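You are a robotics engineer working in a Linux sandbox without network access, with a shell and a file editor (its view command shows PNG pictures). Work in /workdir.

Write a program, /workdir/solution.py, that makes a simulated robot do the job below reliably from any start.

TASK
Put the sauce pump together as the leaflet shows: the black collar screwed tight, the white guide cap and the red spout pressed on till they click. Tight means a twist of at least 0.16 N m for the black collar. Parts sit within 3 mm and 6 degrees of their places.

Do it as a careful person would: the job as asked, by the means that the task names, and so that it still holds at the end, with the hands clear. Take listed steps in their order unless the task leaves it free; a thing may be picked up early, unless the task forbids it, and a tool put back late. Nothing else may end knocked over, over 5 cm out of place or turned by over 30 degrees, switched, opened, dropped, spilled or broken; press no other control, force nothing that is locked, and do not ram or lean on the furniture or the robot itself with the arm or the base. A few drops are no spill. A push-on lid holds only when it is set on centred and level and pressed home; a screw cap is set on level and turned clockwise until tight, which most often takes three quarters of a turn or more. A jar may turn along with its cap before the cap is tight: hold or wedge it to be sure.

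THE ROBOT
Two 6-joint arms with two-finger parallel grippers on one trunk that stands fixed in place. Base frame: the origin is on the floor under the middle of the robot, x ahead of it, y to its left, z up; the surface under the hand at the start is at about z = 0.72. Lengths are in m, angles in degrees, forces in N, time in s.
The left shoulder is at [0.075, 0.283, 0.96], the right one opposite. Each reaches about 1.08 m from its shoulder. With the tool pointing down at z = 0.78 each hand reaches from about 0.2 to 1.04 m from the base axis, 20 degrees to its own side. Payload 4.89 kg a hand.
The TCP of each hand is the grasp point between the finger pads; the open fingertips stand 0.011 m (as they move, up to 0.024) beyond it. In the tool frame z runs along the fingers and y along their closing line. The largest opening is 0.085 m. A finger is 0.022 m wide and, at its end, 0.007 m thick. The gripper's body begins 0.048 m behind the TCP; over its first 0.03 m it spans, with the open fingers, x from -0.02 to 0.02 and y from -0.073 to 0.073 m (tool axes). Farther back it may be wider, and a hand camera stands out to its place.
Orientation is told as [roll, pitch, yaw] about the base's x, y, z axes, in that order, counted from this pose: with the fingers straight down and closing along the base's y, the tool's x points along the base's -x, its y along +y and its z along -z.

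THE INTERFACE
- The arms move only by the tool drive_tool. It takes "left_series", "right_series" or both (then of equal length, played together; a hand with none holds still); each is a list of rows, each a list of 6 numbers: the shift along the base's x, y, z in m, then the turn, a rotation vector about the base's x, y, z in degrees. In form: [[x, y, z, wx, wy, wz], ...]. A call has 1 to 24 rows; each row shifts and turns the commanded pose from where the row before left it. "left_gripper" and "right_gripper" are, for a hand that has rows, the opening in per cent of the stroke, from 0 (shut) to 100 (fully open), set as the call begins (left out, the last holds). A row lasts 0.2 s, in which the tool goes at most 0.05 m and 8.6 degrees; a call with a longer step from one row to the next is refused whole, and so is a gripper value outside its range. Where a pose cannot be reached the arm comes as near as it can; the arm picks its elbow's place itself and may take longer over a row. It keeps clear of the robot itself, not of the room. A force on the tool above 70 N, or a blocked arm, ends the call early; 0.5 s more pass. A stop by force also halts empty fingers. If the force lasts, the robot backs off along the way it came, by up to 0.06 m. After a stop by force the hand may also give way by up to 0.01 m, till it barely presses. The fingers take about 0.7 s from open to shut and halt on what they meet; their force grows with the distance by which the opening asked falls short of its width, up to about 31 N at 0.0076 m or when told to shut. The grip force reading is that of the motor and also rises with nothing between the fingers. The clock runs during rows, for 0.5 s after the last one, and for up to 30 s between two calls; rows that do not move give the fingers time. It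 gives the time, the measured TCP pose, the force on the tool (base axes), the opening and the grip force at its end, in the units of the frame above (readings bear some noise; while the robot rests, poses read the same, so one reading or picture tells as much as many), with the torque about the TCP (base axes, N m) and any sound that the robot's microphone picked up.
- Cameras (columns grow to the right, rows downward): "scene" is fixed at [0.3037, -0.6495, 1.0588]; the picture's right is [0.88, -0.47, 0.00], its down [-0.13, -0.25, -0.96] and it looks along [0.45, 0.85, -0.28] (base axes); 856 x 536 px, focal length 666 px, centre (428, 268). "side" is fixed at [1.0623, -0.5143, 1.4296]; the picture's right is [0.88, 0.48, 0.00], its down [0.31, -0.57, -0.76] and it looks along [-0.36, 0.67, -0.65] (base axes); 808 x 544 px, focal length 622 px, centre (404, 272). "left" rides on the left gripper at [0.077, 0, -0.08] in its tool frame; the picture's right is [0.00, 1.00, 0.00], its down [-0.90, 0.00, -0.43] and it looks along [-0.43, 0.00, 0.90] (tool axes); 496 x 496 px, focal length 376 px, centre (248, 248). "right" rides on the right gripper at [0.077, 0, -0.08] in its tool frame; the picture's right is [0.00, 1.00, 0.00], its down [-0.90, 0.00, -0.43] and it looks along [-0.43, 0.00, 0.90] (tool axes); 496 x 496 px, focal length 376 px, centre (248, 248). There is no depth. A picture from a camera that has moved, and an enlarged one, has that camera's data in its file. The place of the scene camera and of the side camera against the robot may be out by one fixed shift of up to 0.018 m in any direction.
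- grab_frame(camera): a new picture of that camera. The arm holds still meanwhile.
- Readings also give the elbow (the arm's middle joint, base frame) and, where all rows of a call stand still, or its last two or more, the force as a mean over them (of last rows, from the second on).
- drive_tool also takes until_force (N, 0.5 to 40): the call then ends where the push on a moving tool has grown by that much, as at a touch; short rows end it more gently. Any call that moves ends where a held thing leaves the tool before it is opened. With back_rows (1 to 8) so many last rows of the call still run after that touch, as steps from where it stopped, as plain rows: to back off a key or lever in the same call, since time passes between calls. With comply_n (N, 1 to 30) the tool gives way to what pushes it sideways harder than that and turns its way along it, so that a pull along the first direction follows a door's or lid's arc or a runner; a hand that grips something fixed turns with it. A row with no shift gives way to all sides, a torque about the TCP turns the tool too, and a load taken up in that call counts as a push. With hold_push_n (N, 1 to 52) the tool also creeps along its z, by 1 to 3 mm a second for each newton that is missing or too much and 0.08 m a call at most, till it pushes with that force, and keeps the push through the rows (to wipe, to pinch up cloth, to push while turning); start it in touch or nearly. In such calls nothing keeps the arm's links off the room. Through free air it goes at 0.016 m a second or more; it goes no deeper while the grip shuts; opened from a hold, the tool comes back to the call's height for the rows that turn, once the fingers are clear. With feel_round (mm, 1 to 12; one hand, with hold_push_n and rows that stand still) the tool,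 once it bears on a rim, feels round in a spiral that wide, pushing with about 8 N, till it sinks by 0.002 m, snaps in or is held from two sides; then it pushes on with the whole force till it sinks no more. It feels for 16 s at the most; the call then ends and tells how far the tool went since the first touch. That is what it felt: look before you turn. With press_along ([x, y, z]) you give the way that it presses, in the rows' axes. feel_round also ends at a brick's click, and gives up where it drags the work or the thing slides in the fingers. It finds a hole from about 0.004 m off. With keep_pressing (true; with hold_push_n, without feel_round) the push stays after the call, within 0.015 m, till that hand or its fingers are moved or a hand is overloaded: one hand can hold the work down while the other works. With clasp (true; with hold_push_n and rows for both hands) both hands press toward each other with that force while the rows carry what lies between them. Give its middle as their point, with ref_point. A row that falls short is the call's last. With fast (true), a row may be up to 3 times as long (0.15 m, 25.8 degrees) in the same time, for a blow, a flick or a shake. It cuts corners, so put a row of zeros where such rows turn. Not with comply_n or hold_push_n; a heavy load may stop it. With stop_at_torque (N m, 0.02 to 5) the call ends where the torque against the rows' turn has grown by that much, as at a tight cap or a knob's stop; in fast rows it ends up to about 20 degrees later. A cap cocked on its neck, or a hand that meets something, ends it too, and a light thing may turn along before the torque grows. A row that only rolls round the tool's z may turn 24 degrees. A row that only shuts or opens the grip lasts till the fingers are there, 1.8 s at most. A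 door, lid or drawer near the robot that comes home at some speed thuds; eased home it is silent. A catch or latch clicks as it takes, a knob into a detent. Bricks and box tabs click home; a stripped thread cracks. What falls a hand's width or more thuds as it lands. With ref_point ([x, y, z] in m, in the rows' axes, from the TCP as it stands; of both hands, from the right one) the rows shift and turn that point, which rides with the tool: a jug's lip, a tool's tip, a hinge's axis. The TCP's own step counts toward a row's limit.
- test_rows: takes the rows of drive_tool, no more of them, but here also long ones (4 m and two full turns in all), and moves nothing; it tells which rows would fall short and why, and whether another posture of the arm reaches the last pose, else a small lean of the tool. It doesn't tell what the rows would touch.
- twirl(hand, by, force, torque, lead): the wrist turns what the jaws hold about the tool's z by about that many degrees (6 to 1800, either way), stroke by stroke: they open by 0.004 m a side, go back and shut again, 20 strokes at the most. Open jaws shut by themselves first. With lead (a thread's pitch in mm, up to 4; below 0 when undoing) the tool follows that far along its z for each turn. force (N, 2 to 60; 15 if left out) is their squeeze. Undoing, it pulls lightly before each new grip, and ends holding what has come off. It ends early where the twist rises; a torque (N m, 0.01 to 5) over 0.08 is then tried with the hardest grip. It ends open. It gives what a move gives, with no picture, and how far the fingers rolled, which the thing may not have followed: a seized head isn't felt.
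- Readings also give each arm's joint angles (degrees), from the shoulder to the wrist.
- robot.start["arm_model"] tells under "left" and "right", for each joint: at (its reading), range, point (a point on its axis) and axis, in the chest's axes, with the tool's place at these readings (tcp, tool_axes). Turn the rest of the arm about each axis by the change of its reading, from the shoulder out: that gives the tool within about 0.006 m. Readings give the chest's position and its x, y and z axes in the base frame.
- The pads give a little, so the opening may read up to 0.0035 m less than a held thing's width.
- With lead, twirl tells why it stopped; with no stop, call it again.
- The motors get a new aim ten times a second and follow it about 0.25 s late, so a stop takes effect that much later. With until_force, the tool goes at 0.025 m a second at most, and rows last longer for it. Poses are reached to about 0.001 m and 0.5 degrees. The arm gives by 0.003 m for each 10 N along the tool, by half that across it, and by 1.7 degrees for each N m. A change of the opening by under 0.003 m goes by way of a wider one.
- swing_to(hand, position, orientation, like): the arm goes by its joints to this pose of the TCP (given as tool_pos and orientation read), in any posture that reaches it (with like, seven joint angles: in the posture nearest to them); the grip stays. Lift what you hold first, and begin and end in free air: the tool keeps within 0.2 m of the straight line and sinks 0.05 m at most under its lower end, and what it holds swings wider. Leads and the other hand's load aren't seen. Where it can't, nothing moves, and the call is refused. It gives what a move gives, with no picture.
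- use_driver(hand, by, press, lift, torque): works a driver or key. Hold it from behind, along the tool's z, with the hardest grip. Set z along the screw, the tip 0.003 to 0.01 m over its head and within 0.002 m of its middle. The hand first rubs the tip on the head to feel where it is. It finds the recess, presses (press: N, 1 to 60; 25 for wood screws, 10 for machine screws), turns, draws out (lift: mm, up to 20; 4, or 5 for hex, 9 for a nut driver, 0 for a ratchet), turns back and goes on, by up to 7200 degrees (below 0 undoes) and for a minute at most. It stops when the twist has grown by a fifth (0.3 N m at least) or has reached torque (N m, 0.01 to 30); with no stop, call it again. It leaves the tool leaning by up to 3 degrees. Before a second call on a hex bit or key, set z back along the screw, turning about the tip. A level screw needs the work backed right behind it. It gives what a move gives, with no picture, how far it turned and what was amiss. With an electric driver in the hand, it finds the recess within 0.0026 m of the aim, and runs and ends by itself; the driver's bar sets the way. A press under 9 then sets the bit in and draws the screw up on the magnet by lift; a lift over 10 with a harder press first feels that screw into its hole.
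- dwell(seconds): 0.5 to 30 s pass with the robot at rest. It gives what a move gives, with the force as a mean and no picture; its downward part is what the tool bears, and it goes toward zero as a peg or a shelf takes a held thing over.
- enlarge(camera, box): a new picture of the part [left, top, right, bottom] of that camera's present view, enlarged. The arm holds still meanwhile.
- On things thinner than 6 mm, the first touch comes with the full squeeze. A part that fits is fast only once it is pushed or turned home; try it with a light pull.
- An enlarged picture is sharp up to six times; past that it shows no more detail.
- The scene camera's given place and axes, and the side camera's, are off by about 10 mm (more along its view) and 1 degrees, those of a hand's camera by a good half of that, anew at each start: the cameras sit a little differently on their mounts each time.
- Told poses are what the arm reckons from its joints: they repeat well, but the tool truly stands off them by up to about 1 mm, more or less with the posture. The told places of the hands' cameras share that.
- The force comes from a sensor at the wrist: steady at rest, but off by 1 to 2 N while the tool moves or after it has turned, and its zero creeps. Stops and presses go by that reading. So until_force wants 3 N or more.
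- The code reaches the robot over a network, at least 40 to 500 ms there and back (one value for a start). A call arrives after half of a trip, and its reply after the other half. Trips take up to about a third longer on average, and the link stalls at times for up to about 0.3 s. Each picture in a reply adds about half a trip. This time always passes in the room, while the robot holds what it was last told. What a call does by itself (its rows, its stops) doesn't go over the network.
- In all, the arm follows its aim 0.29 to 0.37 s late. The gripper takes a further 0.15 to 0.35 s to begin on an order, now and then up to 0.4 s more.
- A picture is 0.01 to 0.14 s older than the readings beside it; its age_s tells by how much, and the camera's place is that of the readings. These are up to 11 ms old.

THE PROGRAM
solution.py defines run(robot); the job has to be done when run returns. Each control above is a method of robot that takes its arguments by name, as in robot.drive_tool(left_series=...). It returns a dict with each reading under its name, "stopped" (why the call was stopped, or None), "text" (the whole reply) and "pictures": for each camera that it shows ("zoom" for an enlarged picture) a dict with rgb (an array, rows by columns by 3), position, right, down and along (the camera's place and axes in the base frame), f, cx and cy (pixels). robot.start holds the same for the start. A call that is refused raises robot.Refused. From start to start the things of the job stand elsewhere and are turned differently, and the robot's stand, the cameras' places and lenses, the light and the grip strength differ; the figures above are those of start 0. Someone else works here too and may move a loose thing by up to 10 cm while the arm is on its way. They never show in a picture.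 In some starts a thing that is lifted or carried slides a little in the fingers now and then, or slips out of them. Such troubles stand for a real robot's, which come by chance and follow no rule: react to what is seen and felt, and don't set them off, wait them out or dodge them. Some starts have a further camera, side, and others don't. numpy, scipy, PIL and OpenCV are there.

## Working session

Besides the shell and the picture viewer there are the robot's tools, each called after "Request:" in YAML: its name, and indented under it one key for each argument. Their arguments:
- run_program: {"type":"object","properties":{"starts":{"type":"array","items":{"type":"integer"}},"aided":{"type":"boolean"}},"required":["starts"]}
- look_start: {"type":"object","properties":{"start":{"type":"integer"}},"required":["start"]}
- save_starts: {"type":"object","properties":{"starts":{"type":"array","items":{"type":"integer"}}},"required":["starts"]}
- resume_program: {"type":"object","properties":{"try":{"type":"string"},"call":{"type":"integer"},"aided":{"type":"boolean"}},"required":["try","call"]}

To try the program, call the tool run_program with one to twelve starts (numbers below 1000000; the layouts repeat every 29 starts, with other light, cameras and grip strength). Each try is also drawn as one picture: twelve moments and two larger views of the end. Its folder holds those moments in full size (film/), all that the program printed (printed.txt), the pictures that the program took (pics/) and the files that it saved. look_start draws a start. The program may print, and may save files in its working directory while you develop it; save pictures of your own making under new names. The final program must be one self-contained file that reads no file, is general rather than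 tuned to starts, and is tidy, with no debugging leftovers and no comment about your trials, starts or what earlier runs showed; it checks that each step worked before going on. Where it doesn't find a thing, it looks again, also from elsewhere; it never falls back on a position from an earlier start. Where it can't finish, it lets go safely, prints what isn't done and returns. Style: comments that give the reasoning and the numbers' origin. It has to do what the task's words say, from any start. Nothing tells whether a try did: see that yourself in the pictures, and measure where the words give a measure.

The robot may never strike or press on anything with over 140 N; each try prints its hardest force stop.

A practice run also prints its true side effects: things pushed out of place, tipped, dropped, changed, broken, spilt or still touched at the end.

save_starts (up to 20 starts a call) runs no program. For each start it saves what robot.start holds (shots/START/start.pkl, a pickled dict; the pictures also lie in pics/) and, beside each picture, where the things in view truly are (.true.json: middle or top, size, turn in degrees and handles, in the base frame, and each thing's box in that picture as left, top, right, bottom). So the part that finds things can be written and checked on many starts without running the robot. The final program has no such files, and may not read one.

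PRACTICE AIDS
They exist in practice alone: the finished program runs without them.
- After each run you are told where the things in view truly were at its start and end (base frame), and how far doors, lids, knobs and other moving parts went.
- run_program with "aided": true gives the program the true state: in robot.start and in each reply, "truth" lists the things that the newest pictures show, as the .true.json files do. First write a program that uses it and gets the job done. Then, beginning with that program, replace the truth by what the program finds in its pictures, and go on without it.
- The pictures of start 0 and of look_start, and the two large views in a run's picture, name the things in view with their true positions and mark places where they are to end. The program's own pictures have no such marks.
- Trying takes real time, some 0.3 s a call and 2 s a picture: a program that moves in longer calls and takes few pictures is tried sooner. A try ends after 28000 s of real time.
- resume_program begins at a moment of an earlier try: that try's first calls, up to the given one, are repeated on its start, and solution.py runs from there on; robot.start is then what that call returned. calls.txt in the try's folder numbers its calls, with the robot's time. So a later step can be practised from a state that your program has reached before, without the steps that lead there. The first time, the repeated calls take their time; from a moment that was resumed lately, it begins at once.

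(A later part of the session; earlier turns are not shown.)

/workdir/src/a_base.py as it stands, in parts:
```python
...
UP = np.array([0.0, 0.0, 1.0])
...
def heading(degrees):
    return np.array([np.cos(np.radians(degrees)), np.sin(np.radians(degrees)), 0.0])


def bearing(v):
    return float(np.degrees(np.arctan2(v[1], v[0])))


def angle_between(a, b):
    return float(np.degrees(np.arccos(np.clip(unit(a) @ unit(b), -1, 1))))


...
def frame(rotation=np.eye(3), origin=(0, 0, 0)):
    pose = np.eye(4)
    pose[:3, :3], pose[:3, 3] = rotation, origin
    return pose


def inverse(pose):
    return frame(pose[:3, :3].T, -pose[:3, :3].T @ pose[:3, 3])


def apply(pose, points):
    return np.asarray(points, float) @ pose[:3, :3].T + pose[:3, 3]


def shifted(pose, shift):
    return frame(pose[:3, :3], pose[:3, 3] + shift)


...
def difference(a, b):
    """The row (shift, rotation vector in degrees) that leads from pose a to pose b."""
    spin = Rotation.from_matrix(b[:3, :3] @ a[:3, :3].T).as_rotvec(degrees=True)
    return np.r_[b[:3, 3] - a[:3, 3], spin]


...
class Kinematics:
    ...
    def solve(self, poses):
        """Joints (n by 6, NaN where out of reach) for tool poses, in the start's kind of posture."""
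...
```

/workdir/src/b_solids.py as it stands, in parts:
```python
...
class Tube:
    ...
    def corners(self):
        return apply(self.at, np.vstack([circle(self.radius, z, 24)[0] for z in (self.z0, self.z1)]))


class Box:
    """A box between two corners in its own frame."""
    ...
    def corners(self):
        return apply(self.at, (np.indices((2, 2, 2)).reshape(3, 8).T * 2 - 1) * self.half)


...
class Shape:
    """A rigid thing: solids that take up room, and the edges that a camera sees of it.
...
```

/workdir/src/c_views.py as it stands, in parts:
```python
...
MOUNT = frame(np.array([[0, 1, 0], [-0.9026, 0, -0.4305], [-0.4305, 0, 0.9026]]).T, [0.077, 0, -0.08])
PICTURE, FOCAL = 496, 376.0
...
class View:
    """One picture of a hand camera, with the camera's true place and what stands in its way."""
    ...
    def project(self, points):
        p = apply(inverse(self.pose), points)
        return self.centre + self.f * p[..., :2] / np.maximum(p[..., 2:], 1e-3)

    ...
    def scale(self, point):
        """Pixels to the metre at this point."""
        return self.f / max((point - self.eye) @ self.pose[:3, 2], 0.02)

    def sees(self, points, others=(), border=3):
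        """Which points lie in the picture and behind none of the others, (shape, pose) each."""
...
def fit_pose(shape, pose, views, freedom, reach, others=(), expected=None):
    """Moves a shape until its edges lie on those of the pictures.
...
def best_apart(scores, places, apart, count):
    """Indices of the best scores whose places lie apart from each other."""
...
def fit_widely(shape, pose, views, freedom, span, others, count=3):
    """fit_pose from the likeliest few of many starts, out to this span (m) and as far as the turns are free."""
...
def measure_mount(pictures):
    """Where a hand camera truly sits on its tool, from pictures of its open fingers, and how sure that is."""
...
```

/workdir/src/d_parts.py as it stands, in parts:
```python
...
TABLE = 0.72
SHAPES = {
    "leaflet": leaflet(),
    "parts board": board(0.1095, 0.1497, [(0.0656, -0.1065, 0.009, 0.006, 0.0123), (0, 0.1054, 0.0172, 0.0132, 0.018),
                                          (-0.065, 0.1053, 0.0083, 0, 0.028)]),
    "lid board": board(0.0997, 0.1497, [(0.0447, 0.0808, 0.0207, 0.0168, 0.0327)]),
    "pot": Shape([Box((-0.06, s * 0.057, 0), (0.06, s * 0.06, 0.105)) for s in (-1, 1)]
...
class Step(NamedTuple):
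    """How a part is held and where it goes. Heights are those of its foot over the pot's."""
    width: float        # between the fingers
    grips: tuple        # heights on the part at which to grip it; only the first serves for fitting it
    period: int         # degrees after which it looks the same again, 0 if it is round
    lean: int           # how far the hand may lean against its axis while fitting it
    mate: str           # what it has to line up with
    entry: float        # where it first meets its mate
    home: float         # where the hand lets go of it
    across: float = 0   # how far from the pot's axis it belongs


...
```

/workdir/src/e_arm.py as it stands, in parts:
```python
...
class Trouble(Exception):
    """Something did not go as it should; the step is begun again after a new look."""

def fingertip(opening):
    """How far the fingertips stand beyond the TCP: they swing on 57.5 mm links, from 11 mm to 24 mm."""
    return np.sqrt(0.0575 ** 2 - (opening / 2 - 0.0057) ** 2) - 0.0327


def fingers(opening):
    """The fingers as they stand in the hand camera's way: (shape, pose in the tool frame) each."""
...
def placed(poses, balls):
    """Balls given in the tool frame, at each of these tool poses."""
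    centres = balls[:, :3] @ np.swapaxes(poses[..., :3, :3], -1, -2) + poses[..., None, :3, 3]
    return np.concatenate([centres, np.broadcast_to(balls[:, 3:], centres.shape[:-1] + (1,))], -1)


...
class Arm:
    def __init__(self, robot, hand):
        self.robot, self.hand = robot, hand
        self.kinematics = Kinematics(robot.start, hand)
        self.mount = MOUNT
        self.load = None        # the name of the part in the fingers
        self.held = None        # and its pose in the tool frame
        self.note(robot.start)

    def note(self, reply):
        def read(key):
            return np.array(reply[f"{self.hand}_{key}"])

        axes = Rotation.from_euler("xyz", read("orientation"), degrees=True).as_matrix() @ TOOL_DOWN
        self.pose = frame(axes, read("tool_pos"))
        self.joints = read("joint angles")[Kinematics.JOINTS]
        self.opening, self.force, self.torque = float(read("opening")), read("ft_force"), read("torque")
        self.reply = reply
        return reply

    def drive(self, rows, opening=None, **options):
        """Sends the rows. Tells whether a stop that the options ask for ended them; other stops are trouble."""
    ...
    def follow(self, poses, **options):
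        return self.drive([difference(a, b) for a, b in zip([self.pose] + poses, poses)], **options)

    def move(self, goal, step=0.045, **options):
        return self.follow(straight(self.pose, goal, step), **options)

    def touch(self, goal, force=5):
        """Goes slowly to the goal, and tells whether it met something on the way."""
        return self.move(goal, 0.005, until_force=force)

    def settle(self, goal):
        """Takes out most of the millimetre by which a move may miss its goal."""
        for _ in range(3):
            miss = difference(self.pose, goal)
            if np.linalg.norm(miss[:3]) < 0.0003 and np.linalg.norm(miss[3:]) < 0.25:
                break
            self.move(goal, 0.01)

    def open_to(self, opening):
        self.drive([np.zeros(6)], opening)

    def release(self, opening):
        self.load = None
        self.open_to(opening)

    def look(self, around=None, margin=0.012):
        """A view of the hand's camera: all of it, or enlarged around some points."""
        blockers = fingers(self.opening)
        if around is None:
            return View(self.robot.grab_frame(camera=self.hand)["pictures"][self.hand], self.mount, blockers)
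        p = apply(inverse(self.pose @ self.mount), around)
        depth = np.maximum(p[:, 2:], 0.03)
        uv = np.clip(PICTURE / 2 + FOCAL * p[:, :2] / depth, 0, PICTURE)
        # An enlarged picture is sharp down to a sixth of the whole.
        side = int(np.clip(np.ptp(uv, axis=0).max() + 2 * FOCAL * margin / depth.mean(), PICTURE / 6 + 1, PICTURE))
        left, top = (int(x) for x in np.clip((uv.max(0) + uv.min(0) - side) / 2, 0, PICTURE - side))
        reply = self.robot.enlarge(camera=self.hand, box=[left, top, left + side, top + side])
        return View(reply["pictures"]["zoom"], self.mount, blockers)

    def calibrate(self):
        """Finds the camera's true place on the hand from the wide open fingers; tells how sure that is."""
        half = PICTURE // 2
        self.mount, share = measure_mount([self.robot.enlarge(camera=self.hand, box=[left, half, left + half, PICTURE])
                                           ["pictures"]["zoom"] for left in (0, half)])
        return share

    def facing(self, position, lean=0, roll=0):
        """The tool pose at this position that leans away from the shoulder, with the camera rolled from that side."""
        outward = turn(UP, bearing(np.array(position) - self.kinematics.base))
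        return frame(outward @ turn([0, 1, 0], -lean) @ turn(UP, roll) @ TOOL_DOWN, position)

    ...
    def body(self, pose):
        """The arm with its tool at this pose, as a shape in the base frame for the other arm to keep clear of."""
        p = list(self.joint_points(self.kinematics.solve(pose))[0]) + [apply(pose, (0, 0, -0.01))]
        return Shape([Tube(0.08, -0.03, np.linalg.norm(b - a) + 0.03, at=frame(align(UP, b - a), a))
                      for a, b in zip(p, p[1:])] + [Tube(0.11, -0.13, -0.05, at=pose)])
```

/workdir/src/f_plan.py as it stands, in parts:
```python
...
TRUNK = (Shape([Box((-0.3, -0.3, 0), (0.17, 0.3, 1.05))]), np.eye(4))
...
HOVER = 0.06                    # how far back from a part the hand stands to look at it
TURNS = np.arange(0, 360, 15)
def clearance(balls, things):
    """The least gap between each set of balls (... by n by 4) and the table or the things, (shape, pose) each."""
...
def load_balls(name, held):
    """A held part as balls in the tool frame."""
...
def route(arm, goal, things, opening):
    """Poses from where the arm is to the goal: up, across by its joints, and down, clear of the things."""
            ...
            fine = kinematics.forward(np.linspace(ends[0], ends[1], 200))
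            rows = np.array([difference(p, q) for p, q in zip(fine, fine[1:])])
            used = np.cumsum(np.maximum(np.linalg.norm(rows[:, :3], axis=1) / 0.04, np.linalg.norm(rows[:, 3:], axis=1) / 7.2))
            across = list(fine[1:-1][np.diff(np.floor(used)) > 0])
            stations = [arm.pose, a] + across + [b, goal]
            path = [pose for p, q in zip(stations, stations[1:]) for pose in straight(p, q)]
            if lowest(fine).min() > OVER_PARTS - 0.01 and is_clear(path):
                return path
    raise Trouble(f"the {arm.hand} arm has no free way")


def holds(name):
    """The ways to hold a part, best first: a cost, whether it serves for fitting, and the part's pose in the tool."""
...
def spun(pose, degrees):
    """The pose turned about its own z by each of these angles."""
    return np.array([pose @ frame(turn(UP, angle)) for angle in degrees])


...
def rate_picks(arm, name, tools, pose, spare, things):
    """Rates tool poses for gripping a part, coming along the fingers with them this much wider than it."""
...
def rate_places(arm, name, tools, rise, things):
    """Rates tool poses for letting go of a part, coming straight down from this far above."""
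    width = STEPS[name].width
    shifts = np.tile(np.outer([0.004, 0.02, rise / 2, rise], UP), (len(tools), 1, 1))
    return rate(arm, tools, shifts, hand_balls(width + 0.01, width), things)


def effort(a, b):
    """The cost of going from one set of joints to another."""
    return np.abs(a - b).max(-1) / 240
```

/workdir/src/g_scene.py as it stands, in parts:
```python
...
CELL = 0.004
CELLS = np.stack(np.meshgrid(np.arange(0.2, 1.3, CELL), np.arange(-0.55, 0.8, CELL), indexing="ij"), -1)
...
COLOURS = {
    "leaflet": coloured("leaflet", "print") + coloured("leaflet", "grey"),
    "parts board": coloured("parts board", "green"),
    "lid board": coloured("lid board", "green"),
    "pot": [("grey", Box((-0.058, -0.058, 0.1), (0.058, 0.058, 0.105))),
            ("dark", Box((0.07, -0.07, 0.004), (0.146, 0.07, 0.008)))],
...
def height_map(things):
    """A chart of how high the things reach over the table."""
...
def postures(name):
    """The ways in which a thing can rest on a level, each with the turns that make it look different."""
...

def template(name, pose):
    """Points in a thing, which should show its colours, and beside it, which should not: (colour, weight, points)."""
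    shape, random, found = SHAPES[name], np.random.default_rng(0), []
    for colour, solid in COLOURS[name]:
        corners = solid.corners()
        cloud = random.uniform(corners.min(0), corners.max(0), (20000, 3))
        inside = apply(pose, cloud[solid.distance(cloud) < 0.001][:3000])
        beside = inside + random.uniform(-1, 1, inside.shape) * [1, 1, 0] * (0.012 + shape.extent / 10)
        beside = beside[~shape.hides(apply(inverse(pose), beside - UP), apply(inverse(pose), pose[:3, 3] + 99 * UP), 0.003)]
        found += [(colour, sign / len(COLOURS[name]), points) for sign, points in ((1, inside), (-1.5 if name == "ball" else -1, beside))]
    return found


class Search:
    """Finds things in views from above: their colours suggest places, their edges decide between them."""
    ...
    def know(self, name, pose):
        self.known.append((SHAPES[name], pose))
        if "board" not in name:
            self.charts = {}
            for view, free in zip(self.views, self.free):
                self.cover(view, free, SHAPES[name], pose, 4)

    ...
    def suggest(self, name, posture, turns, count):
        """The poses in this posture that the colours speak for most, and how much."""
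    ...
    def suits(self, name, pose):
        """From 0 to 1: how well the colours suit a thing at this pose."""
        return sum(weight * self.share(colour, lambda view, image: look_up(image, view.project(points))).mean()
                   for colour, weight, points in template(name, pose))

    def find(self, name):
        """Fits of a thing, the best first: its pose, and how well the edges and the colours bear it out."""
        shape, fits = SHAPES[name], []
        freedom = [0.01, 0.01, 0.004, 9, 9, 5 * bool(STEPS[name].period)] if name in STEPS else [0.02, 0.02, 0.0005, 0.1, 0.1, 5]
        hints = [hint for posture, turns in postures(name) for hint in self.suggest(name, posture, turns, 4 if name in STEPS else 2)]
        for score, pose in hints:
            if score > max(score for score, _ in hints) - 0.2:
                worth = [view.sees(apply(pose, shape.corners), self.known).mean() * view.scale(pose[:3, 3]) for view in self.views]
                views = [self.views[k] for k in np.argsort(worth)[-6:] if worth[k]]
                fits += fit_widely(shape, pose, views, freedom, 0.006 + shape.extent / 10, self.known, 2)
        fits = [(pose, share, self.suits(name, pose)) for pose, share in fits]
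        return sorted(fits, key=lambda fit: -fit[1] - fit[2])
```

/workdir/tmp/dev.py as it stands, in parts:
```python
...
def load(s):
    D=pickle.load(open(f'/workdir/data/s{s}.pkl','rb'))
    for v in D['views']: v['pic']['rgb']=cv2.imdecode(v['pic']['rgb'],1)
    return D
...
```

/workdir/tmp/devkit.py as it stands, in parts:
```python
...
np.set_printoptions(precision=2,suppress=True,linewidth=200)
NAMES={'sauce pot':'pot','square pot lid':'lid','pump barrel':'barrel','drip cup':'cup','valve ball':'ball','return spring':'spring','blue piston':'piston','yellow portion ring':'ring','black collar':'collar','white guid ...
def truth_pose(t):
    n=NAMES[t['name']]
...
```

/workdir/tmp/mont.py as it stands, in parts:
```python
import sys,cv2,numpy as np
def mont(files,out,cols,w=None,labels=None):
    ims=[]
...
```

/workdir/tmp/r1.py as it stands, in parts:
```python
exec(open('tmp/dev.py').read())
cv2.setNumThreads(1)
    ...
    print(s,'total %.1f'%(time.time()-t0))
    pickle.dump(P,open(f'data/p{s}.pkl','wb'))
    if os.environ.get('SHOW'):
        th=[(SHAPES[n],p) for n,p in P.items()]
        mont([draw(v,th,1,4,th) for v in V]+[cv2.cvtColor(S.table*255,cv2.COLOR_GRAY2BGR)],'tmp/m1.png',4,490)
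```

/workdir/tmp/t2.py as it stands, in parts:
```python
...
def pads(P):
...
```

```bash
cd /workdir
python3 - <<'E'
p='src/d_parts.py';s=open(p).read()
old=s[s.index("    home: float "):]
new='''    home: float         # where it belongs
    drop: float = 0     # how far it has to fall there, because the fingers cannot follow it into the barrel
    across: float = 0   # how far from the pot's axis it belongs


STEPS = {
    "lid": Step(0.042, (0.0226,), 90, 45, "pot", 0.105, 0.0964),
    "barrel": Step(0.032, (0.117, 0.085, 0.06), 0, 15, "lid", 0.1254, 0.0235),
    "collar": Step(0.053, (0.0095,), 0, 0, "barrel", 0.1495, 0.115),
    "ball": Step(0.016, (0.008,), 0, 30, "barrel", 0.1495, 0.03, drop=0.119),
    "spring": Step(0.0235, (0.075, 0.045), 0, 15, "barrel", 0.1495, 0.0315, drop=0.06),
    "piston": Step(0.010, (0.062, 0.035), 0, 15, "barrel", 0.1495, 0.1167),
    "cap": Step(0.039, (0.0075,), 0, 0, "piston", 0.2, 0.142),
    "ring": Step(0.024, (0.0075,), 0, 15, "piston", 0.2, 0.155),
    "cup": Step(0.051, (0.021,), 0, 45, "pot", 0.013, 0.01, across=0.109),
    "spout": Step(0.038, (0.012,), 360, 0, "piston", 0.2, 0.1875),
}
THREAD_START, THREAD_PITCH = 0.1236, 3      # the collar's height when it is set on, and mm to the turn
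TIGHT = 0.25                                # N m: half as much again as the 0.16 asked for
'''
s=s.replace(old,new);open(p,'w').write(s)

p='src/g_scene.py';s=open(p).read()
old=s[s.index("    def find("):]
new='''    def find(self, name, earlier, doubts):
        """The pose that a thing most likely has, or None. Each doubt is a place where a close look failed."""
        shape, fits = SHAPES[name], []
        freedom = freedom_of(name) if name in STEPS else [0.02, 0.02, 0.0005, 0.1, 0.1, 5]

        def fit(pose):
            worth = [view.sees(apply(pose, shape.corners), self.known).mean() * view.scale(pose[:3, 3]) for view in self.views]
            views = [self.views[k] for k in np.argsort(worth)[-6:] if worth[k]]
            for found, share in fit_widely(shape, pose, views, freedom, 0.006 + shape.extent / 10, self.known, 2):
                colour = self.suits(name, found)
                doubt = sum(np.linalg.norm(apply(found, shape.middle) - place) < 0.02 for place in doubts)
                if share > 0.28 and colour > 0.12:
                    fits.append((share + colour - 0.2 * doubt, found))

        hints = [hint for posture, turns in postures(name) for hint in self.suggest(name, posture, turns, 4 if name in STEPS else 2)]
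        for score, pose in hints:
            if score > max(score for score, _ in hints) - 0.2 - 0.1 * len(doubts):
                fit(pose)
        if earlier is not None:
            fit(earlier)
        if fits and name not in STEPS:      # a large thing may lie farther from its hint than one fit reaches
            fit(max(fits, key=lambda found: found[0])[1])
        return max(fits, key=lambda found: found[0])[1] if fits else None
'''
s=s.replace(old,new)
s=s.replace('''def template(name, pose):''','''def freedom_of(name):
    """How far off a first estimate of a loose part may be. It may lean on a board's edge."""
    tilt = 0 if name == "ball" else 9
    return [0.01, 0.01, 0.004, tilt, tilt, 5 if STEPS[name].period else 0]


def template(name, pose):''')
open(p,'w').write(s)

p='src/e_arm.py';s=open(p).read()
s=s.replace('''        self.note(robot.start)
''','''        self.heard = ""         # the sounds since this was last cleared
        self.note(robot.start)
''')
s=s.replace('''        self.reply = reply
''','''        self.heard += str(reply.get("heard") or "")
''')
s=s.replace('''        blockers = fingers(self.opening)
        if around is None:
            return View(self.robot.grab_frame(camera=self.hand)["pictures"][self.hand], self.mount, blockers)
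''','''        blockers = fingers(self.opening)
        if around is None:
            blockers += [(SHAPES[self.load], self.held)] if self.load else []
            return View(self.robot.grab_frame(camera=self.hand)["pictures"][self.hand], self.mount, blockers)
''')
old=s[s.index("    def calibrate("):s.index("    def facing(")]
new='''    def calibrate(self):
        """Finds the camera's true place on the hand from the wide open fingers; keeps the surest result."""
        half = PICTURE // 2
        mount, share = measure_mount([self.robot.enlarge(camera=self.hand, box=[left, half, left + half, PICTURE])
                                      ["pictures"]["zoom"] for left in (0, half)])
        if share > self.mount_share:
            self.mount, self.mount_share = mount, share

'''
s=s.replace(old,new).replace("        self.mount = MOUNT\n","        self.mount, self.mount_share = MOUNT, 0.0\n")
open(p,'w').write(s)
E
cat > src/h_job.py <<'E'


# ---------------------------------------------------------------- the job

LOOK = 0.055        # a part is halted this far over its mate, so that the camera sees both
STAGING = 3.0       # the cost of setting a part down on the way, to grip it anew
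SURE = 0.4          # a right fit has half or more of its edges borne out, a wrong one a third at most
PARK = {"left": (0.42, 0.42, 1.1), "right": (0.42, -0.42, 1.1)}
# Places, leans and rolls from which the hand cameras see the whole table, each spot from several sides.
OUTLOOKS = {
    "left": [((0.52, 0.36, 1.12), -10, 35), ((0.66, 0.16, 1.1), 0, 15), ((0.8, 0.42, 1.1), -5, 0),
             ((0.94, 0.46, 1.08), 35, -150), ((0.92, 0.16, 1.08), 35, 150)],
    "right": [((0.4, 0.0, 1.12), -15, -40), ((0.5, -0.22, 1.1), -10, -25), ((0.78, -0.18, 1.1), 0, -15),
              ((0.7, -0.08, 1.1), 15, 150)],
}
# Until the things are found, anything up to the leaflet's height may stand anywhere.
UNKNOWN = (Shape([Box((0.3, -1, 0), (2, 1, TABLE + 0.27))]), np.eye(4))


class Plan(NamedTuple):
    cost: float
    arm: Arm
    tool: np.ndarray
    opening: float
    direct: bool        # whether the part can be fitted from this grip


def back_off(tool, way):
    return tool @ frame(origin=(0, 0, -way))


class Job:
    def __init__(self, robot):
        self.robot = robot
        self.arms = [Arm(robot, "left"), Arm(robot, "right")]
        self.poses = {}         # where each thing is, but for the one in a hand
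        self.doubts = {name: [] for name in SHAPES}
        self.fitted = []
        self.table = None
        self.surveys = 0

    # -------- moving about

    def things(self, *without):
        return [(SHAPES[name], pose) for name, pose in self.poses.items() if name not in without]

    def other(self, arm):
        return self.arms[arm is self.arms[0]]

    def obstacles(self, arm, *without):
        """What an arm has to keep clear of while the other one is parked."""
        other = self.other(arm)
        return self.things(*without) + [TRUNK, (other.body(other.facing(PARK[other.hand])), np.eye(4))]

    def go(self, arm, goal, opening=None):
        other = self.other(arm)
        things = self.things() + [TRUNK, (other.body(other.pose), np.eye(4))] + [UNKNOWN] * ("leaflet" not in self.poses)
        arm.follow(route(arm, goal, things, arm.opening if opening is None else opening), opening=opening)
        if np.linalg.norm(difference(arm.pose, goal)[:3]) > 0.005:
            raise Trouble(f"the {arm.hand} hand fell short of its goal")

    def park(self, arm):
        if np.linalg.norm(arm.pose[:3, 3] - PARK[arm.hand]) > 0.01:
            self.go(arm, arm.facing(PARK[arm.hand]))

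    def travel(self, arm, goal, opening=None):
        self.park(self.other(arm))
        self.go(arm, goal, opening)

    # -------- finding and measuring

    def calibrate(self):
        for arm in self.arms:
            arm.calibrate()
            for outlook in OUTLOOKS[arm.hand]:      # the pads may need another background to show well
                if arm.mount_share < 0.8:
                    self.travel(arm, arm.facing(*outlook), 0.085)
                    arm.calibrate()

    def survey(self):
        """Looks over the table, each time from somewhat other places, and finds all things anew."""
        aside = 0.04 * heading(137 * self.surveys) * (self.surveys > 0)
        self.surveys += 1
        cameras = []
        for arm in sorted(self.arms, key=lambda arm: -np.linalg.norm(arm.pose[:3, 3] - PARK[arm.hand])):
            cameras.append([])
            for position, lean, roll in OUTLOOKS[arm.hand]:
                try:
                    self.travel(arm, arm.facing(position + aside, lean, roll), None if arm.load else 0.085)
                    cameras[-1].append(arm.look())
                except NoWay:
                    continue
        search, earlier, self.poses = Search(cameras), self.poses, {}
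        self.table = search.table
        for name in COLOURS:
            if name in self.fitted:
                continue
            if all(arm.load != name for arm in self.arms):
                pose = search.find(name, earlier.get(name), self.doubts[name])
                if pose is None and name not in STEPS:
                    pose = earlier.get(name)
                if pose is not None:
                    self.poses[name] = pose
                    search.know(name, pose)
            for part in self.fitted * (name == "pot"):      # what is fitted goes along with the pot
                self.poses[part] = self.poses["pot"] @ inverse(earlier["pot"]) @ earlier[part]
                search.know(part, self.poses[part])

    def fit(self, name, pose, views, freedom, span):
        """The pose near this one that the views bear out best, and how well."""
        shape = SHAPES[name]
        others = self.things(name) + [(SHAPES[arm.load], arm.pose @ arm.held) for arm in self.arms if arm.load not in (None, name)]
        fits = fit_widely(shape, pose, views, freedom, span, others) + [fit_pose(shape, pose, views, freedom, 0.0015, others)]
        # Of fits that are about as good, the one that is nearer to what was expected is the likelier.
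        return max(fits, key=lambda fit: fit[1] - 10 * np.linalg.norm(apply(fit[0], shape.middle) - apply(pose, shape.middle)))

    def measure(self, arm, name, pose, freedom, span, around=None, earlier=()):
        """The pose of a thing as an enlarged picture shows it."""
        view = arm.look(apply(pose, SHAPES[name].corners) if around is None else around, span + 0.006)
        found, share = self.fit(name, pose, [*earlier, view], freedom, span)
        if share < SURE:
            raise Unseen(f"the {name} is not where it was expected")
        return found

    def inspect(self, plan, name):
        """Brings the hand in front of a loose part, and measures it on the way from two sides."""
        arm, pose, hover = plan.arm, self.poses[name], back_off(plan.tool, HOVER)
        self.park(self.other(arm))
        views = []
        for aside in ((-0.06, 0, -0.03), (0, 0.05, -0.04), (0, -0.05, -0.04), (0.04, 0, -0.04), (0, 0, -0.04)):
            try:
                self.go(arm, hover @ frame(origin=aside), plan.opening)
                views.append(arm.look(apply(pose, SHAPES[name].corners), 0.016))
                break
            except NoWay:
                continue
        self.go(arm, hover, plan.opening)
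        try:
            self.poses[name] = self.measure(arm, name, pose, freedom_of(name), 0.01, earlier=views)
        except Unseen:
            self.doubts[name].append(apply(pose, SHAPES[name].middle))
            raise

    def measure_load(self, arm):
        """The held part may have slid or swung, though only along the pads."""
        tilt, spin = (4 * (arm.load != "ball"), 3 * bool(STEPS[arm.load].period))
        pose = self.measure(arm, arm.load, arm.pose @ arm.held, [0.003, 0.003, 0.003, tilt, tilt, spin], 0.007)
        arm.held = inverse(arm.pose) @ pose

    def measure_mate(self, arm):
        name = STEPS[arm.load].mate
        pose, mouth = self.poses[name], self.place(arm.load, STEPS[arm.load].entry)[:3, 3]
        around = np.clip(apply(pose, SHAPES[name].corners), mouth - (0.08, 0.08, 0.05), mouth + 0.08)
        tilt = 3 if name == "piston" else 0.1       # the piston's short head lets the rod lean
        spin = 2 if name in ("pot", "lid") else 0
        self.poses[name] = self.measure(arm, name, pose, [0.003, 0.003, 0.0005, tilt, tilt, spin], 0.005, around)

    # -------- choosing grips and places

    def place(self, name, height=None):
        """The pose of a part at this height over its place; by default where the hand lets go of it."""
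        step = STEPS[name]
        return self.poses["pot"] @ frame(origin=(step.across, 0, step.home + step.drop if height is None else height))

    def spots(self, name, pose):
        """Level places with room around them, well within the left arm's reach, to set a part down on."""
        tops = height_map(self.things(name))
        radius = np.ptp(SHAPES[name].corners[:, 1]) / 2
        size = int(2 * (radius + 0.012) / CELL) + 1
        level = ndimage.maximum_filter(tops, size) == ndimage.minimum_filter(tops, size)
        room = ndimage.distance_transform_edt(tops < 0.009) * CELL - radius
        fit = level & (room > 0.025) & (ndimage.distance_transform_edt(self.table) * CELL > radius + 0.07)
        places = np.c_[CELLS[fit], TABLE + tops[fit]]
        reach = np.linalg.norm((places - self.arms[0].kinematics.base)[:, :2], axis=1)
        way = np.linalg.norm(places - self.poses["pot"][:3, 3], axis=1) + np.linalg.norm(places - pose[:3, 3], axis=1)
        scores = np.minimum(room[fit], 0.07) - np.maximum(np.abs(reach - 0.62) - 0.15, 0) - 0.03 * way
        return [frame(origin=places[k]) for k in best_apart(scores, places, 0.08, 6)]

    def plan(self, name):
        """The cheapest way to pick a part up so that it can be fitted, or else be set down upright."""
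        step, pose = STEPS[name], self.poses[name]
        spins = bearing(pose[2, :3]) + TURNS        # the first of them has the fingers close level
        if step.period:
            spins = TURNS
        alike = (TURNS[:, None] - TURNS) % (step.period or 15) == 0
        spots, best = self.spots(name, pose), None
        choices = [(cost + STAGING * (not direct), direct, held, arm) for cost, fits, held in holds(name)
                   for direct in {fits, False} for arm in self.arms]
        things = {arm: self.obstacles(arm, name) for arm in self.arms}
        for cost, direct, held, arm in sorted(choices, key=lambda choice: choice[0]):
            if best and cost >= best.cost - 0.5:
                break
            tools = spun(pose, spins) @ inverse(held)
            wide, joints = rate_picks(arm, name, tools, pose, 0.016, things[arm])
            picks = np.minimum(wide, rate_picks(arm, name, tools, pose, 0.008, things[arm])[0] + 1.5)
            if not np.isfinite(picks).any():
                continue
            for target in [self.place(name)] if direct else spots:
                rise = step.entry - step.home - step.drop + LOOK if direct else HOVER
                places, ends = rate_places(arm, name, spun(target, spins) @ inverse(held), rise, things[arm])
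                onward = np.where(alike | (not direct), places + effort(joints[:, None], ends), np.inf).min(1)
                total = cost + picks + effort(arm.joints, joints) + onward
                k = np.argmin(total)
                if np.isfinite(total[k]):
                    if not best or total[k] < best.cost:
                        best = Plan(total[k], arm, tools[k], step.width + (0.016 if picks[k] == wide[k] else 0.008), direct)
                    break
        if not best:
            self.doubts[name].append(apply(pose, SHAPES[name].middle))
            raise Trouble(f"no hand can get at the {name}")
        return best

    def choose_place(self, arm, targets, period, rise):
        """Of these poses for the held part, turned by any multiple of the period, the one that suits the arm best."""
        things = self.obstacles(arm)
        for target in targets:
            poses = spun(target, np.arange(0, 360, period))
            costs, joints = rate_places(arm, arm.load, poses @ inverse(arm.held), rise, things)
            if arm.load == "spout" and period < 360:        # on the table its nozzle needs room too
                costs[clearance(placed(poses, load_balls("spout", frame(origin=0.004 * UP))), things) < 0] = np.inf
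            if np.isfinite(costs).any():
                return poses[np.argmin(costs + effort(arm.joints, joints))]
        raise Trouble(f"the {arm.hand} hand cannot put the {arm.load} down")

    # -------- handling

    def pick(self, name):
        """Picks a part up; returns the arm, and whether its grip serves for fitting the part."""
        if name not in self.poses:
            raise Trouble(f"the {name} is nowhere to be seen")
        plan = self.plan(name)
        for _ in range(4):
            arm = plan.arm
            self.inspect(plan, name)
            plan = self.plan(name)
            row = difference(arm.pose, back_off(plan.tool, HOVER))
            if plan.arm is arm and np.linalg.norm(row[:3]) < 0.03 and np.linalg.norm(row[3:]) < 25:
                break
        else:
            raise Trouble(f"there is no steady grip for the {name}")
        self.go(arm, back_off(plan.tool, 0.045), plan.opening)
        if arm.touch(plan.tool):
            arm.move(back_off(arm.pose, HOVER))
            raise Trouble(f"the fingers met something on their way to the {name}")
        arm.settle(plan.tool)
        width = STEPS[name].width
        arm.open_to(width - 0.008)      # 7.6 mm short of the width gives the full squeeze
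        if abs(arm.opening - width) > 0.004:
            arm.open_to(plan.opening)
            arm.move(back_off(arm.pose, HOVER))
            raise Trouble(f"the fingers missed the {name}")
        arm.load, arm.held = name, inverse(arm.pose) @ self.poses.pop(name)
        on_axis = apply(arm.held, UP * apply(inverse(arm.held), (0, 0, 0.01))[2])
        arm.held[1, 3] -= on_axis[1]    # the fingers centre what they close on
        arm.move(shifted(arm.pose, UP * 0.02), 0.007)
        self.doubts[name] = []
        return arm, plan.direct

    def let_go(self, arm):
        name = arm.load
        self.poses[name] = arm.pose @ arm.held
        arm.release(STEPS[name].width + 0.01)
        arm.move(shifted(arm.pose, UP * HOVER), 0.015)

    def set_down(self, arm):
        pose = self.choose_place(arm, self.spots(arm.load, arm.pose), 15, HOVER)
        self.travel(arm, shifted(pose, UP * 0.03) @ inverse(arm.held))
        try:
            self.measure_load(arm)
        except Unseen:
            pass        # the touch will tell when it is down
        arm.move(shifted(pose, UP * 0.02) @ inverse(arm.held))
        arm.touch(shifted(pose, -UP * 0.008) @ inverse(arm.held), 3)
        self.let_go(arm)

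    def fetch(self, name):
        for _ in range(3):
            for arm in self.arms:
                if arm.load:
                    self.set_down(arm)
            arm, direct = self.pick(name)
            if direct:
                return arm
        raise Trouble(f"the {name} cannot be held the right way")

    # -------- fitting

    def height(self, pose):
        return pose[2, 3] - self.poses["pot"][2, 3]

    def axis(self, name, height):
        """The point of a fitted thing's axis at this height over the pot's foot."""
        return apply(self.poses[name], UP * (height - self.height(self.poses[name])))

    def insert(self, arm, depth):
        """Lines the held part up with its mate and lowers it until its foot is at this height."""
        name = arm.load
        step = STEPS[name]
        pose = self.choose_place(arm, [self.place(name)], step.period or 15, step.entry - depth + LOOK)
        spin = frame((inverse(self.place(name)) @ pose)[:3, :3])

        def tool(height):
            pose = self.place(name, height) @ spin
            if step.mate != "pot":
                pose[:3, 3] = self.axis(step.mate, height)
            if step.mate == "piston":       # a part on the rod draws it upright as it goes down
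                share = np.clip((step.entry - 0.015 - height) / 0.025, 0, 1)
                pose[:3, 3] += share * (self.axis("barrel", height) - pose[:3, 3])
            return pose @ inverse(arm.held)

        self.travel(arm, self.place(name, step.entry + LOOK) @ spin @ inverse(arm.held))
        for attempt in range(3):
            self.measure_mate(arm)
            self.measure_load(arm)
            if name == "collar" and angle_between(-arm.held[:3, 2], UP) > 4:
                raise Trouble("the collar sits askew in the fingers")
            arm.move(tool(step.entry + 0.006), 0.02)
            arm.settle(tool(step.entry + 0.006))
            end = depth - 0.003 * (not step.drop)
            heights = np.linspace(step.entry + 0.006, end, int((step.entry + 0.006 - end) / 0.005) + 2)[1:]
            touched = arm.follow([tool(height) for height in heights], until_force=4)
            if touched and attempt and self.height(arm.pose @ arm.held) > depth + 0.006:
                arm.drive([np.zeros(6)] * 2, hold_push_n=8, feel_round=3, press_along=[0, 0, -1])
                arm.touch(shifted(arm.pose, UP * (end - self.height(arm.pose @ arm.held))), 4)
            if self.height(arm.pose @ arm.held) < depth + 0.003:
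                return
            print(f"the {name} caught at {self.height(arm.pose @ arm.held):.4f}")
            arm.move(shifted(arm.pose, UP * (step.entry + LOOK - self.height(arm.pose @ arm.held))), 0.01)
        raise Trouble(f"the {name} does not go on")

    def screw(self, arm):
        arm.load = None
        for _ in range(3):
            reply = arm.note(self.robot.twirl(hand=arm.hand, by=1200, force=25, torque=TIGHT, lead=THREAD_PITCH))
            if "torque asked for" in (reply["stopped"] or ""):
                break
        self.poses["collar"] = arm.pose @ arm.held
        arm.move(shifted(arm.pose, UP * HOVER), 0.015)

    def click(self, arm):
        for force in (8, 14):
            if "snap" not in arm.heard:
                arm.touch(shifted(arm.pose, -UP * 0.012), force)
        if "snap" not in arm.heard:
            print("no click")

    def check(self, arm, name):
        step = STEPS[name]
        home = self.place(name, step.home)
        if name == "lid":
            home = self.poses[name]
        if step.mate in ("barrel", "piston"):
            home[:3, 3] = self.axis("barrel", step.home)
        if not step.drop:
            around = apply(home, SHAPES[name].corners)
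            around[:, 2] = np.maximum(around[:, 2], around[:, 2].max() - 0.05)
            found = self.measure(arm, name, home, [0.002, 0.002, 0.003, 2, 2, 2 * bool(step.period)], 0.005, around)
        self.poses[name] = home if step.drop else found

    def fit_part(self, name):
        step = STEPS[name]
        arm = self.fetch(name)
        arm.heard = ""
        if name == "collar":
            self.insert(arm, THREAD_START)
            self.screw(arm)
        elif name in ("cap", "spout"):
            self.insert(arm, step.home + 0.006)
            self.click(arm)
            self.let_go(arm)
        else:
            self.insert(arm, step.home + step.drop)
            self.let_go(arm)
        self.check(arm, name)
        self.fitted.append(name)

    def work(self):
        self.calibrate()
        self.survey()
        for name in STEPS:
            for _ in range(5):
                try:
                    self.fit_part(name)
                    break
                except Trouble as trouble:
                    print(f"{name}: {trouble}")
                    self.survey()
            else:
                break
        for arm in self.arms:
            self.park(arm)


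def run(robot):
    Job(robot).work()
E
python3 - <<'E'
p='/workdir/src/e_arm.py';s=open(p).read()
s=s.replace('''def fingertip(opening):''','''class NoWay(Trouble):
    """An arm cannot get to a pose; nothing has moved."""


class Unseen(Trouble):
    """A picture does not show a thing where it should be."""


def fingertip(opening):''')
open(p,'w').write(s)
p='/workdir/src/f_plan.py';s=open(p).read()
s=s.replace('raise Trouble(f"the {arm.hand} arm has no free way")','raise NoWay(f"the {arm.hand} arm has no free way")')
open(p,'w').write(s)
E
cat > tmp/tp.py <<'E'
exec(open('tmp/dev.py').read())
class R: pass
for s in map(int,sys.argv[1:]):
    r=R();r.start=pickle.load(open(f'/workdir/shots/{s}/start.pkl','rb'))
    job=Job(r);D=load(s);V=views(D,s,'survey')[:9];job.table=Search([V[0::2],V[1::2]]).table
    job.poses=pickle.load(open(f'data/p{s}.pkl','rb'));out=[];t=time.time()
    for n,tr in D['truth'].items():
        if NAMES.get(n) in SHAPES and (tr['tilt']==0 or NAMES[n]=='ball'): job.poses[NAMES[n]]=truth_pose(tr)
    def put(arm,pose): arm.pose=pose;arm.joints=arm.kinematics.solve(pose)[0]
    def go(arm,goal,opening=None):
        other=job.other(arm);route(arm,goal,job.things()+[TRUNK,(other.body(other.pose),np.eye(4))]+[UNKNOWN]*('leaflet' not in job.poses),opening or arm.opening);put(arm,goal);arm.opening=opening or arm.opening
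    job.go=go
    P,job.poses=job.poses,{}
    for arm in job.arms:
        for o in OUTLOOKS[arm.hand]:
            try: job.travel(arm,arm.facing(*o))
            except Trouble as e: out.append(f'outlook {o} {e}')
    job.poses=P
    for n in STEPS:
        txt=n+':'
        try:
            for k in range(3):
                p=job.plan(n);arm=p.arm;held=inverse(p.tool)@job.poses[n]
                txt+='%s%.0f/%.1f '%(arm.hand[0],angle_between(-p.tool[:3,2],job.poses[n][:3,2]),p.cost)
                job.travel(arm,back_off(p.tool,HOVER),p.opening);job.go(arm,back_off(p.tool,.045));put(arm,shifted(p.tool,UP*.02));arm.load,arm.held=n,held;arm.opening=STEPS[n].width;job.poses.pop(n)
                st=STEPS[n]
                if p.direct:
                    pose=job.choose_place(arm,[job.place(n)],st.period or 15,st.entry-st.home-st.drop+LOOK);job.travel(arm,shifted(pose,UP*(st.entry-st.home-st.drop+LOOK))@inverse(held))
                else:
                    pose=job.choose_place(arm,job.spots(n,arm.pose),15,HOVER);job.travel(arm,shifted(pose,UP*.03)@inverse(held))
                arm.load=None;job.poses[n]=pose;put(arm,shifted(pose,UP*HOVER)@inverse(held));arm.opening+=.01
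                if p.direct: break
            else: txt+='LOOP'
        except Trouble as e: txt+='FAIL(%s)'%e;arm.load=None;put(arm,arm.facing(PARK[arm.hand]))
        job.poses[n]=job.place(n,STEPS[n].home);out.append(txt)
    print(s,''.join(out),'%.0fs'%(time.time()-t),flush=True)
E
export OMP_NUM_THREADS=1 OPENBLAS_NUM_THREADS=1; python3 tmp/tp.py 0 1 2 3 4 5 6 7 8 9 > tmp/o0.txt 2>&1 & python3 tmp/tp.py 10 11 12 13 14 15 16 17 18 19 > tmp/o1.txt 2>&1; wait; cat tmp/o0.txt tmp/o1.txt
```

```text
0 lid:l0/1.0 barrel:l0/0.9 collar:r0/4.5 l0/1.3 ball:r15/3.0 spring:l0/0.9 piston:l0/0.2 cap:l0/1.5 ring:r15/5.4 cup:l0/0.9 spout:l0/2.3  7s
1 lid:l0/1.0 barrel:l30/5.3 l0/2.5 collar:l0/1.9 ball:l0/1.9 spring:l0/1.4 piston:l0/0.6 cap:l0/2.3 ring:l0/2.3 cup:l15/1.9 spout:l0/1.5  9s
2 lid:l0/1.0 barrel:l30/5.5 l0/0.8 collar:l0/1.3 ball:FAIL(no hand can get at the ball)spring:r90/12.5 l0/0.3 piston:l0/0.3 cap:l0/1.7 ring:l0/1.5 cup:l0/0.3 spout:l0/1.5  21s
3 lid:l0/1.0 barrel:l0/0.8 collar:r30/7.3 l0/1.4 ball:l0/1.5 spring:l15/2.4 piston:l0/0.3 cap:r0/4.7 l0/1.8 ring:l0/1.7 cup:l0/0.6 spout:l0/1.4  12s
4 lid:l0/1.1 barrel:l15/2.4 collar:l0/1.9 ball:l0/2.6 spring:l15/2.1 piston:l15/2.6 cap:l15/7.8 l0/4.3 l0/4.3 LOOPring:l15/2.8 cup:FAIL(no hand can get at the cup)spout:l0/3.9 l0/3.6 l0/3.6 LOOP 25s
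5 lid:l0/1.0 barrel:l30/5.6 l0/0.9 collar:l0/1.3 ball:l0/1.7 spring:l0/0.4 piston:l0/0.2 cap:l0/1.9 ring:l0/1.7 cup:l0/0.6 spout:l0/4.6  12s
6 lid:l0/1.0 barrel:l30/5.3 l0/0.8 collar:l0/1.3 ball:l0/2.0 spring:l0/0.4 piston:l0/0.4 cap:l0/1.6 ring:l0/1.6 cup:l0/0.4 spout:l0/1.6  12s
7 lid:l0/1.1 barrel:l30/5.7 l0/0.8 collar:l0/1.8 ball:l0/2.4 spring:l0/0.4 piston:l0/0.4 cap:r0/4.7 l0/1.8 ring:r15/2.9 cup:l30/3.2 FAIL(the left arm has no free way)spout:l0/2.0  16s
8 lid:l0/1.0 barrel:l0/0.8 collar:l0/1.1 ball:l0/1.5 spring:l0/1.7 piston:l15/1.3 cap:FAIL(no hand can get at the cap)ring:l0/1.9 cup:l0/0.3 spout:r0/4.0 l0/1.4  15s
9 lid:l15/2.4 barrel:l15/2.4 collar:l0/4.2 l0/4.0 l0/4.0 LOOPball:l15/2.9 spring:l15/3.4 piston:l15/1.5 cap:l0/4.6 l0/4.3 l0/4.3 LOOPring:l15/2.7 cup:l30/4.0 spout:r0/4.0 l0/3.9 l0/3.6 LOOP 22s
10 lid:l0/1.9 barrel:l0/0.9 collar:l0/1.2 ball:l0/1.6 spring:l0/0.1 piston:l15/1.3 cap:l0/1.7 ring:l0/1.5 cup:l45/4.9 spout:l0/0.9 FAIL(the left arm has no free way) 7s
11 lid:l0/1.1 barrel:l15/2.4 collar:l0/1.3 ball:l0/2.1 spring:r0/3.4 l15/2.0 piston:l15/1.1 cap:r0/4.7 l0/3.4 ring:r15/6.0 l15/2.9 cup:l0/0.4 spout:r0/4.0 l0/2.7  13s
12 lid:l15/2.5 barrel:l15/2.3 collar:l0/2.5 ball:l0/1.8 spring:l0/0.2 piston:l0/0.1 cap:l0/2.1 ring:l0/1.7 cup:l0/0.4 spout:l0/1.8  7s
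13 lid:l0/0.9 barrel:l15/2.7 collar:l0/1.1 ball:l0/1.5 spring:l0/0.2 piston:l0/0.3 cap:FAIL(no hand can get at the cap)ring:l0/1.7 cup:l0/0.5 spout:r0/4.3 l0/1.6  10s
14 lid:l0/1.1 barrel:l0/0.9 collar:l0/2.6 ball:l0/1.7 spring:r90/10.7 l0/0.3 piston:FAIL(no hand can get at the piston)cap:l0/1.8 ring:l0/1.5 cup:l0/2.8 spout:l0/1.1  23s
15 lid:l0/1.0 barrel:l15/3.7 collar:r0/1.7 ball:l0/1.7 spring:l0/0.4 piston:l0/0.3 cap:l0/1.7 ring:l0/1.7 cup:l0/0.3 spout:l0/1.2  8s
16 lid:l0/1.8 barrel:l0/0.9 collar:l0/1.2 ball:l15/4.4 spring:l0/0.8 piston:l0/0.2 cap:l0/1.7 ring:l0/1.8 cup:l30/6.5 r15/1.8 spout:l0/1.5  20s
17 lid:l0/1.0 barrel:l15/4.1 collar:r0/4.4 l0/1.4 ball:l0/1.6 spring:l0/0.2 piston:l0/0.1 cap:r15/7.0 l0/1.7 ring:l0/1.4 cup:l0/1.1 spout:l0/1.6  15s
18 lid:l0/1.0 barrel:l45/6.4 l0/0.9 collar:l0/1.4 ball:l0/1.4 spring:l0/0.5 piston:l0/0.5 cap:l0/1.7 ring:l15/2.7 cup:l15/2.0 spout:l0/1.2  14s
19 lid:l0/1.1 barrel:l15/2.4 collar:l0/1.2 ball:l0/1.5 spring:l0/0.3 piston:l0/0.3 cap:r0/1.8 ring:l15/2.9 cup:l0/1.3 spout:r0/1.6  11s
```

```bash
cd /workdir && cat > tmp/v4.py <<'E'
exec(open('tmp/dev.py').read())
ims=[];lab=[]
for a in sys.argv[1:]:
    s,n=a.split(':');s=int(s);n=n.replace('_',' ');D=load(s);V=views(D,s,'survey')
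    t=[t for k,t in D['truth'].items() if NAMES.get(k)==n][0];c=np.array(t['centre']);print(s,n,t['centre'],t['yaw'],t['tilt'],'pot',D['truth']['sauce pot']['centre'],D['truth']['sauce pot']['yaw'])
    vs=sorted([v for v in V if v.sees(c[None])[0]],key=lambda v:angle_between(v.eye-c,UP))[:2]
    for v in (vs*2)[:2]:
        u=v.project(c).astype(int);w=int(v.scale(c)*(.09 if n!='pot' else .22));im=cv2.copyMakeBorder(v.rgb[...,::-1],w,w,w,w,0)
        ims.append(cv2.resize(im[u[1]:u[1]+2*w,u[0]:u[0]+2*w],(300,300),interpolation=cv2.INTER_CUBIC));lab.append(a)
mont(ims,'tmp/m1.png',6,300,lab)
E
python3 tmp/v4.py 2:ball 8:cap 13:cap 14:piston 4:cup 4:pot 9:pot 7:pot 10:pot
```

```text
2 ball [0.872, 0.119, 0.728] -142.0 144 pot [0.711, 0.135, 0.772] -140.0
8 cap [0.592, -0.148, 0.733] 135.0 22 pot [0.764, 0.193, 0.772] -95.0
13 cap [1.021, -0.211, 0.726] -158.0 0 pot [0.727, 0.169, 0.772] -85.0
14 piston [0.741, -0.003, 0.733] -65.0 89 pot [0.787, 0.083, 0.772] 67.0
4 cup [1.008, 0.027, 0.735] -168.0 0 pot [0.842, 0.111, 0.772] -133.0
4 pot [0.842, 0.111, 0.772] -133.0 0 pot [0.842, 0.111, 0.772] -133.0
9 pot [0.857, 0.06, 0.772] -135.0 0 pot [0.857, 0.06, 0.772] -135.0
7 pot [0.777, 0.077, 0.772] -142.0 0 pot [0.777, 0.077, 0.772] -142.0
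10 pot [0.708, 0.156, 0.772] 145.0 0 pot [0.708, 0.156, 0.772] 145.0
```

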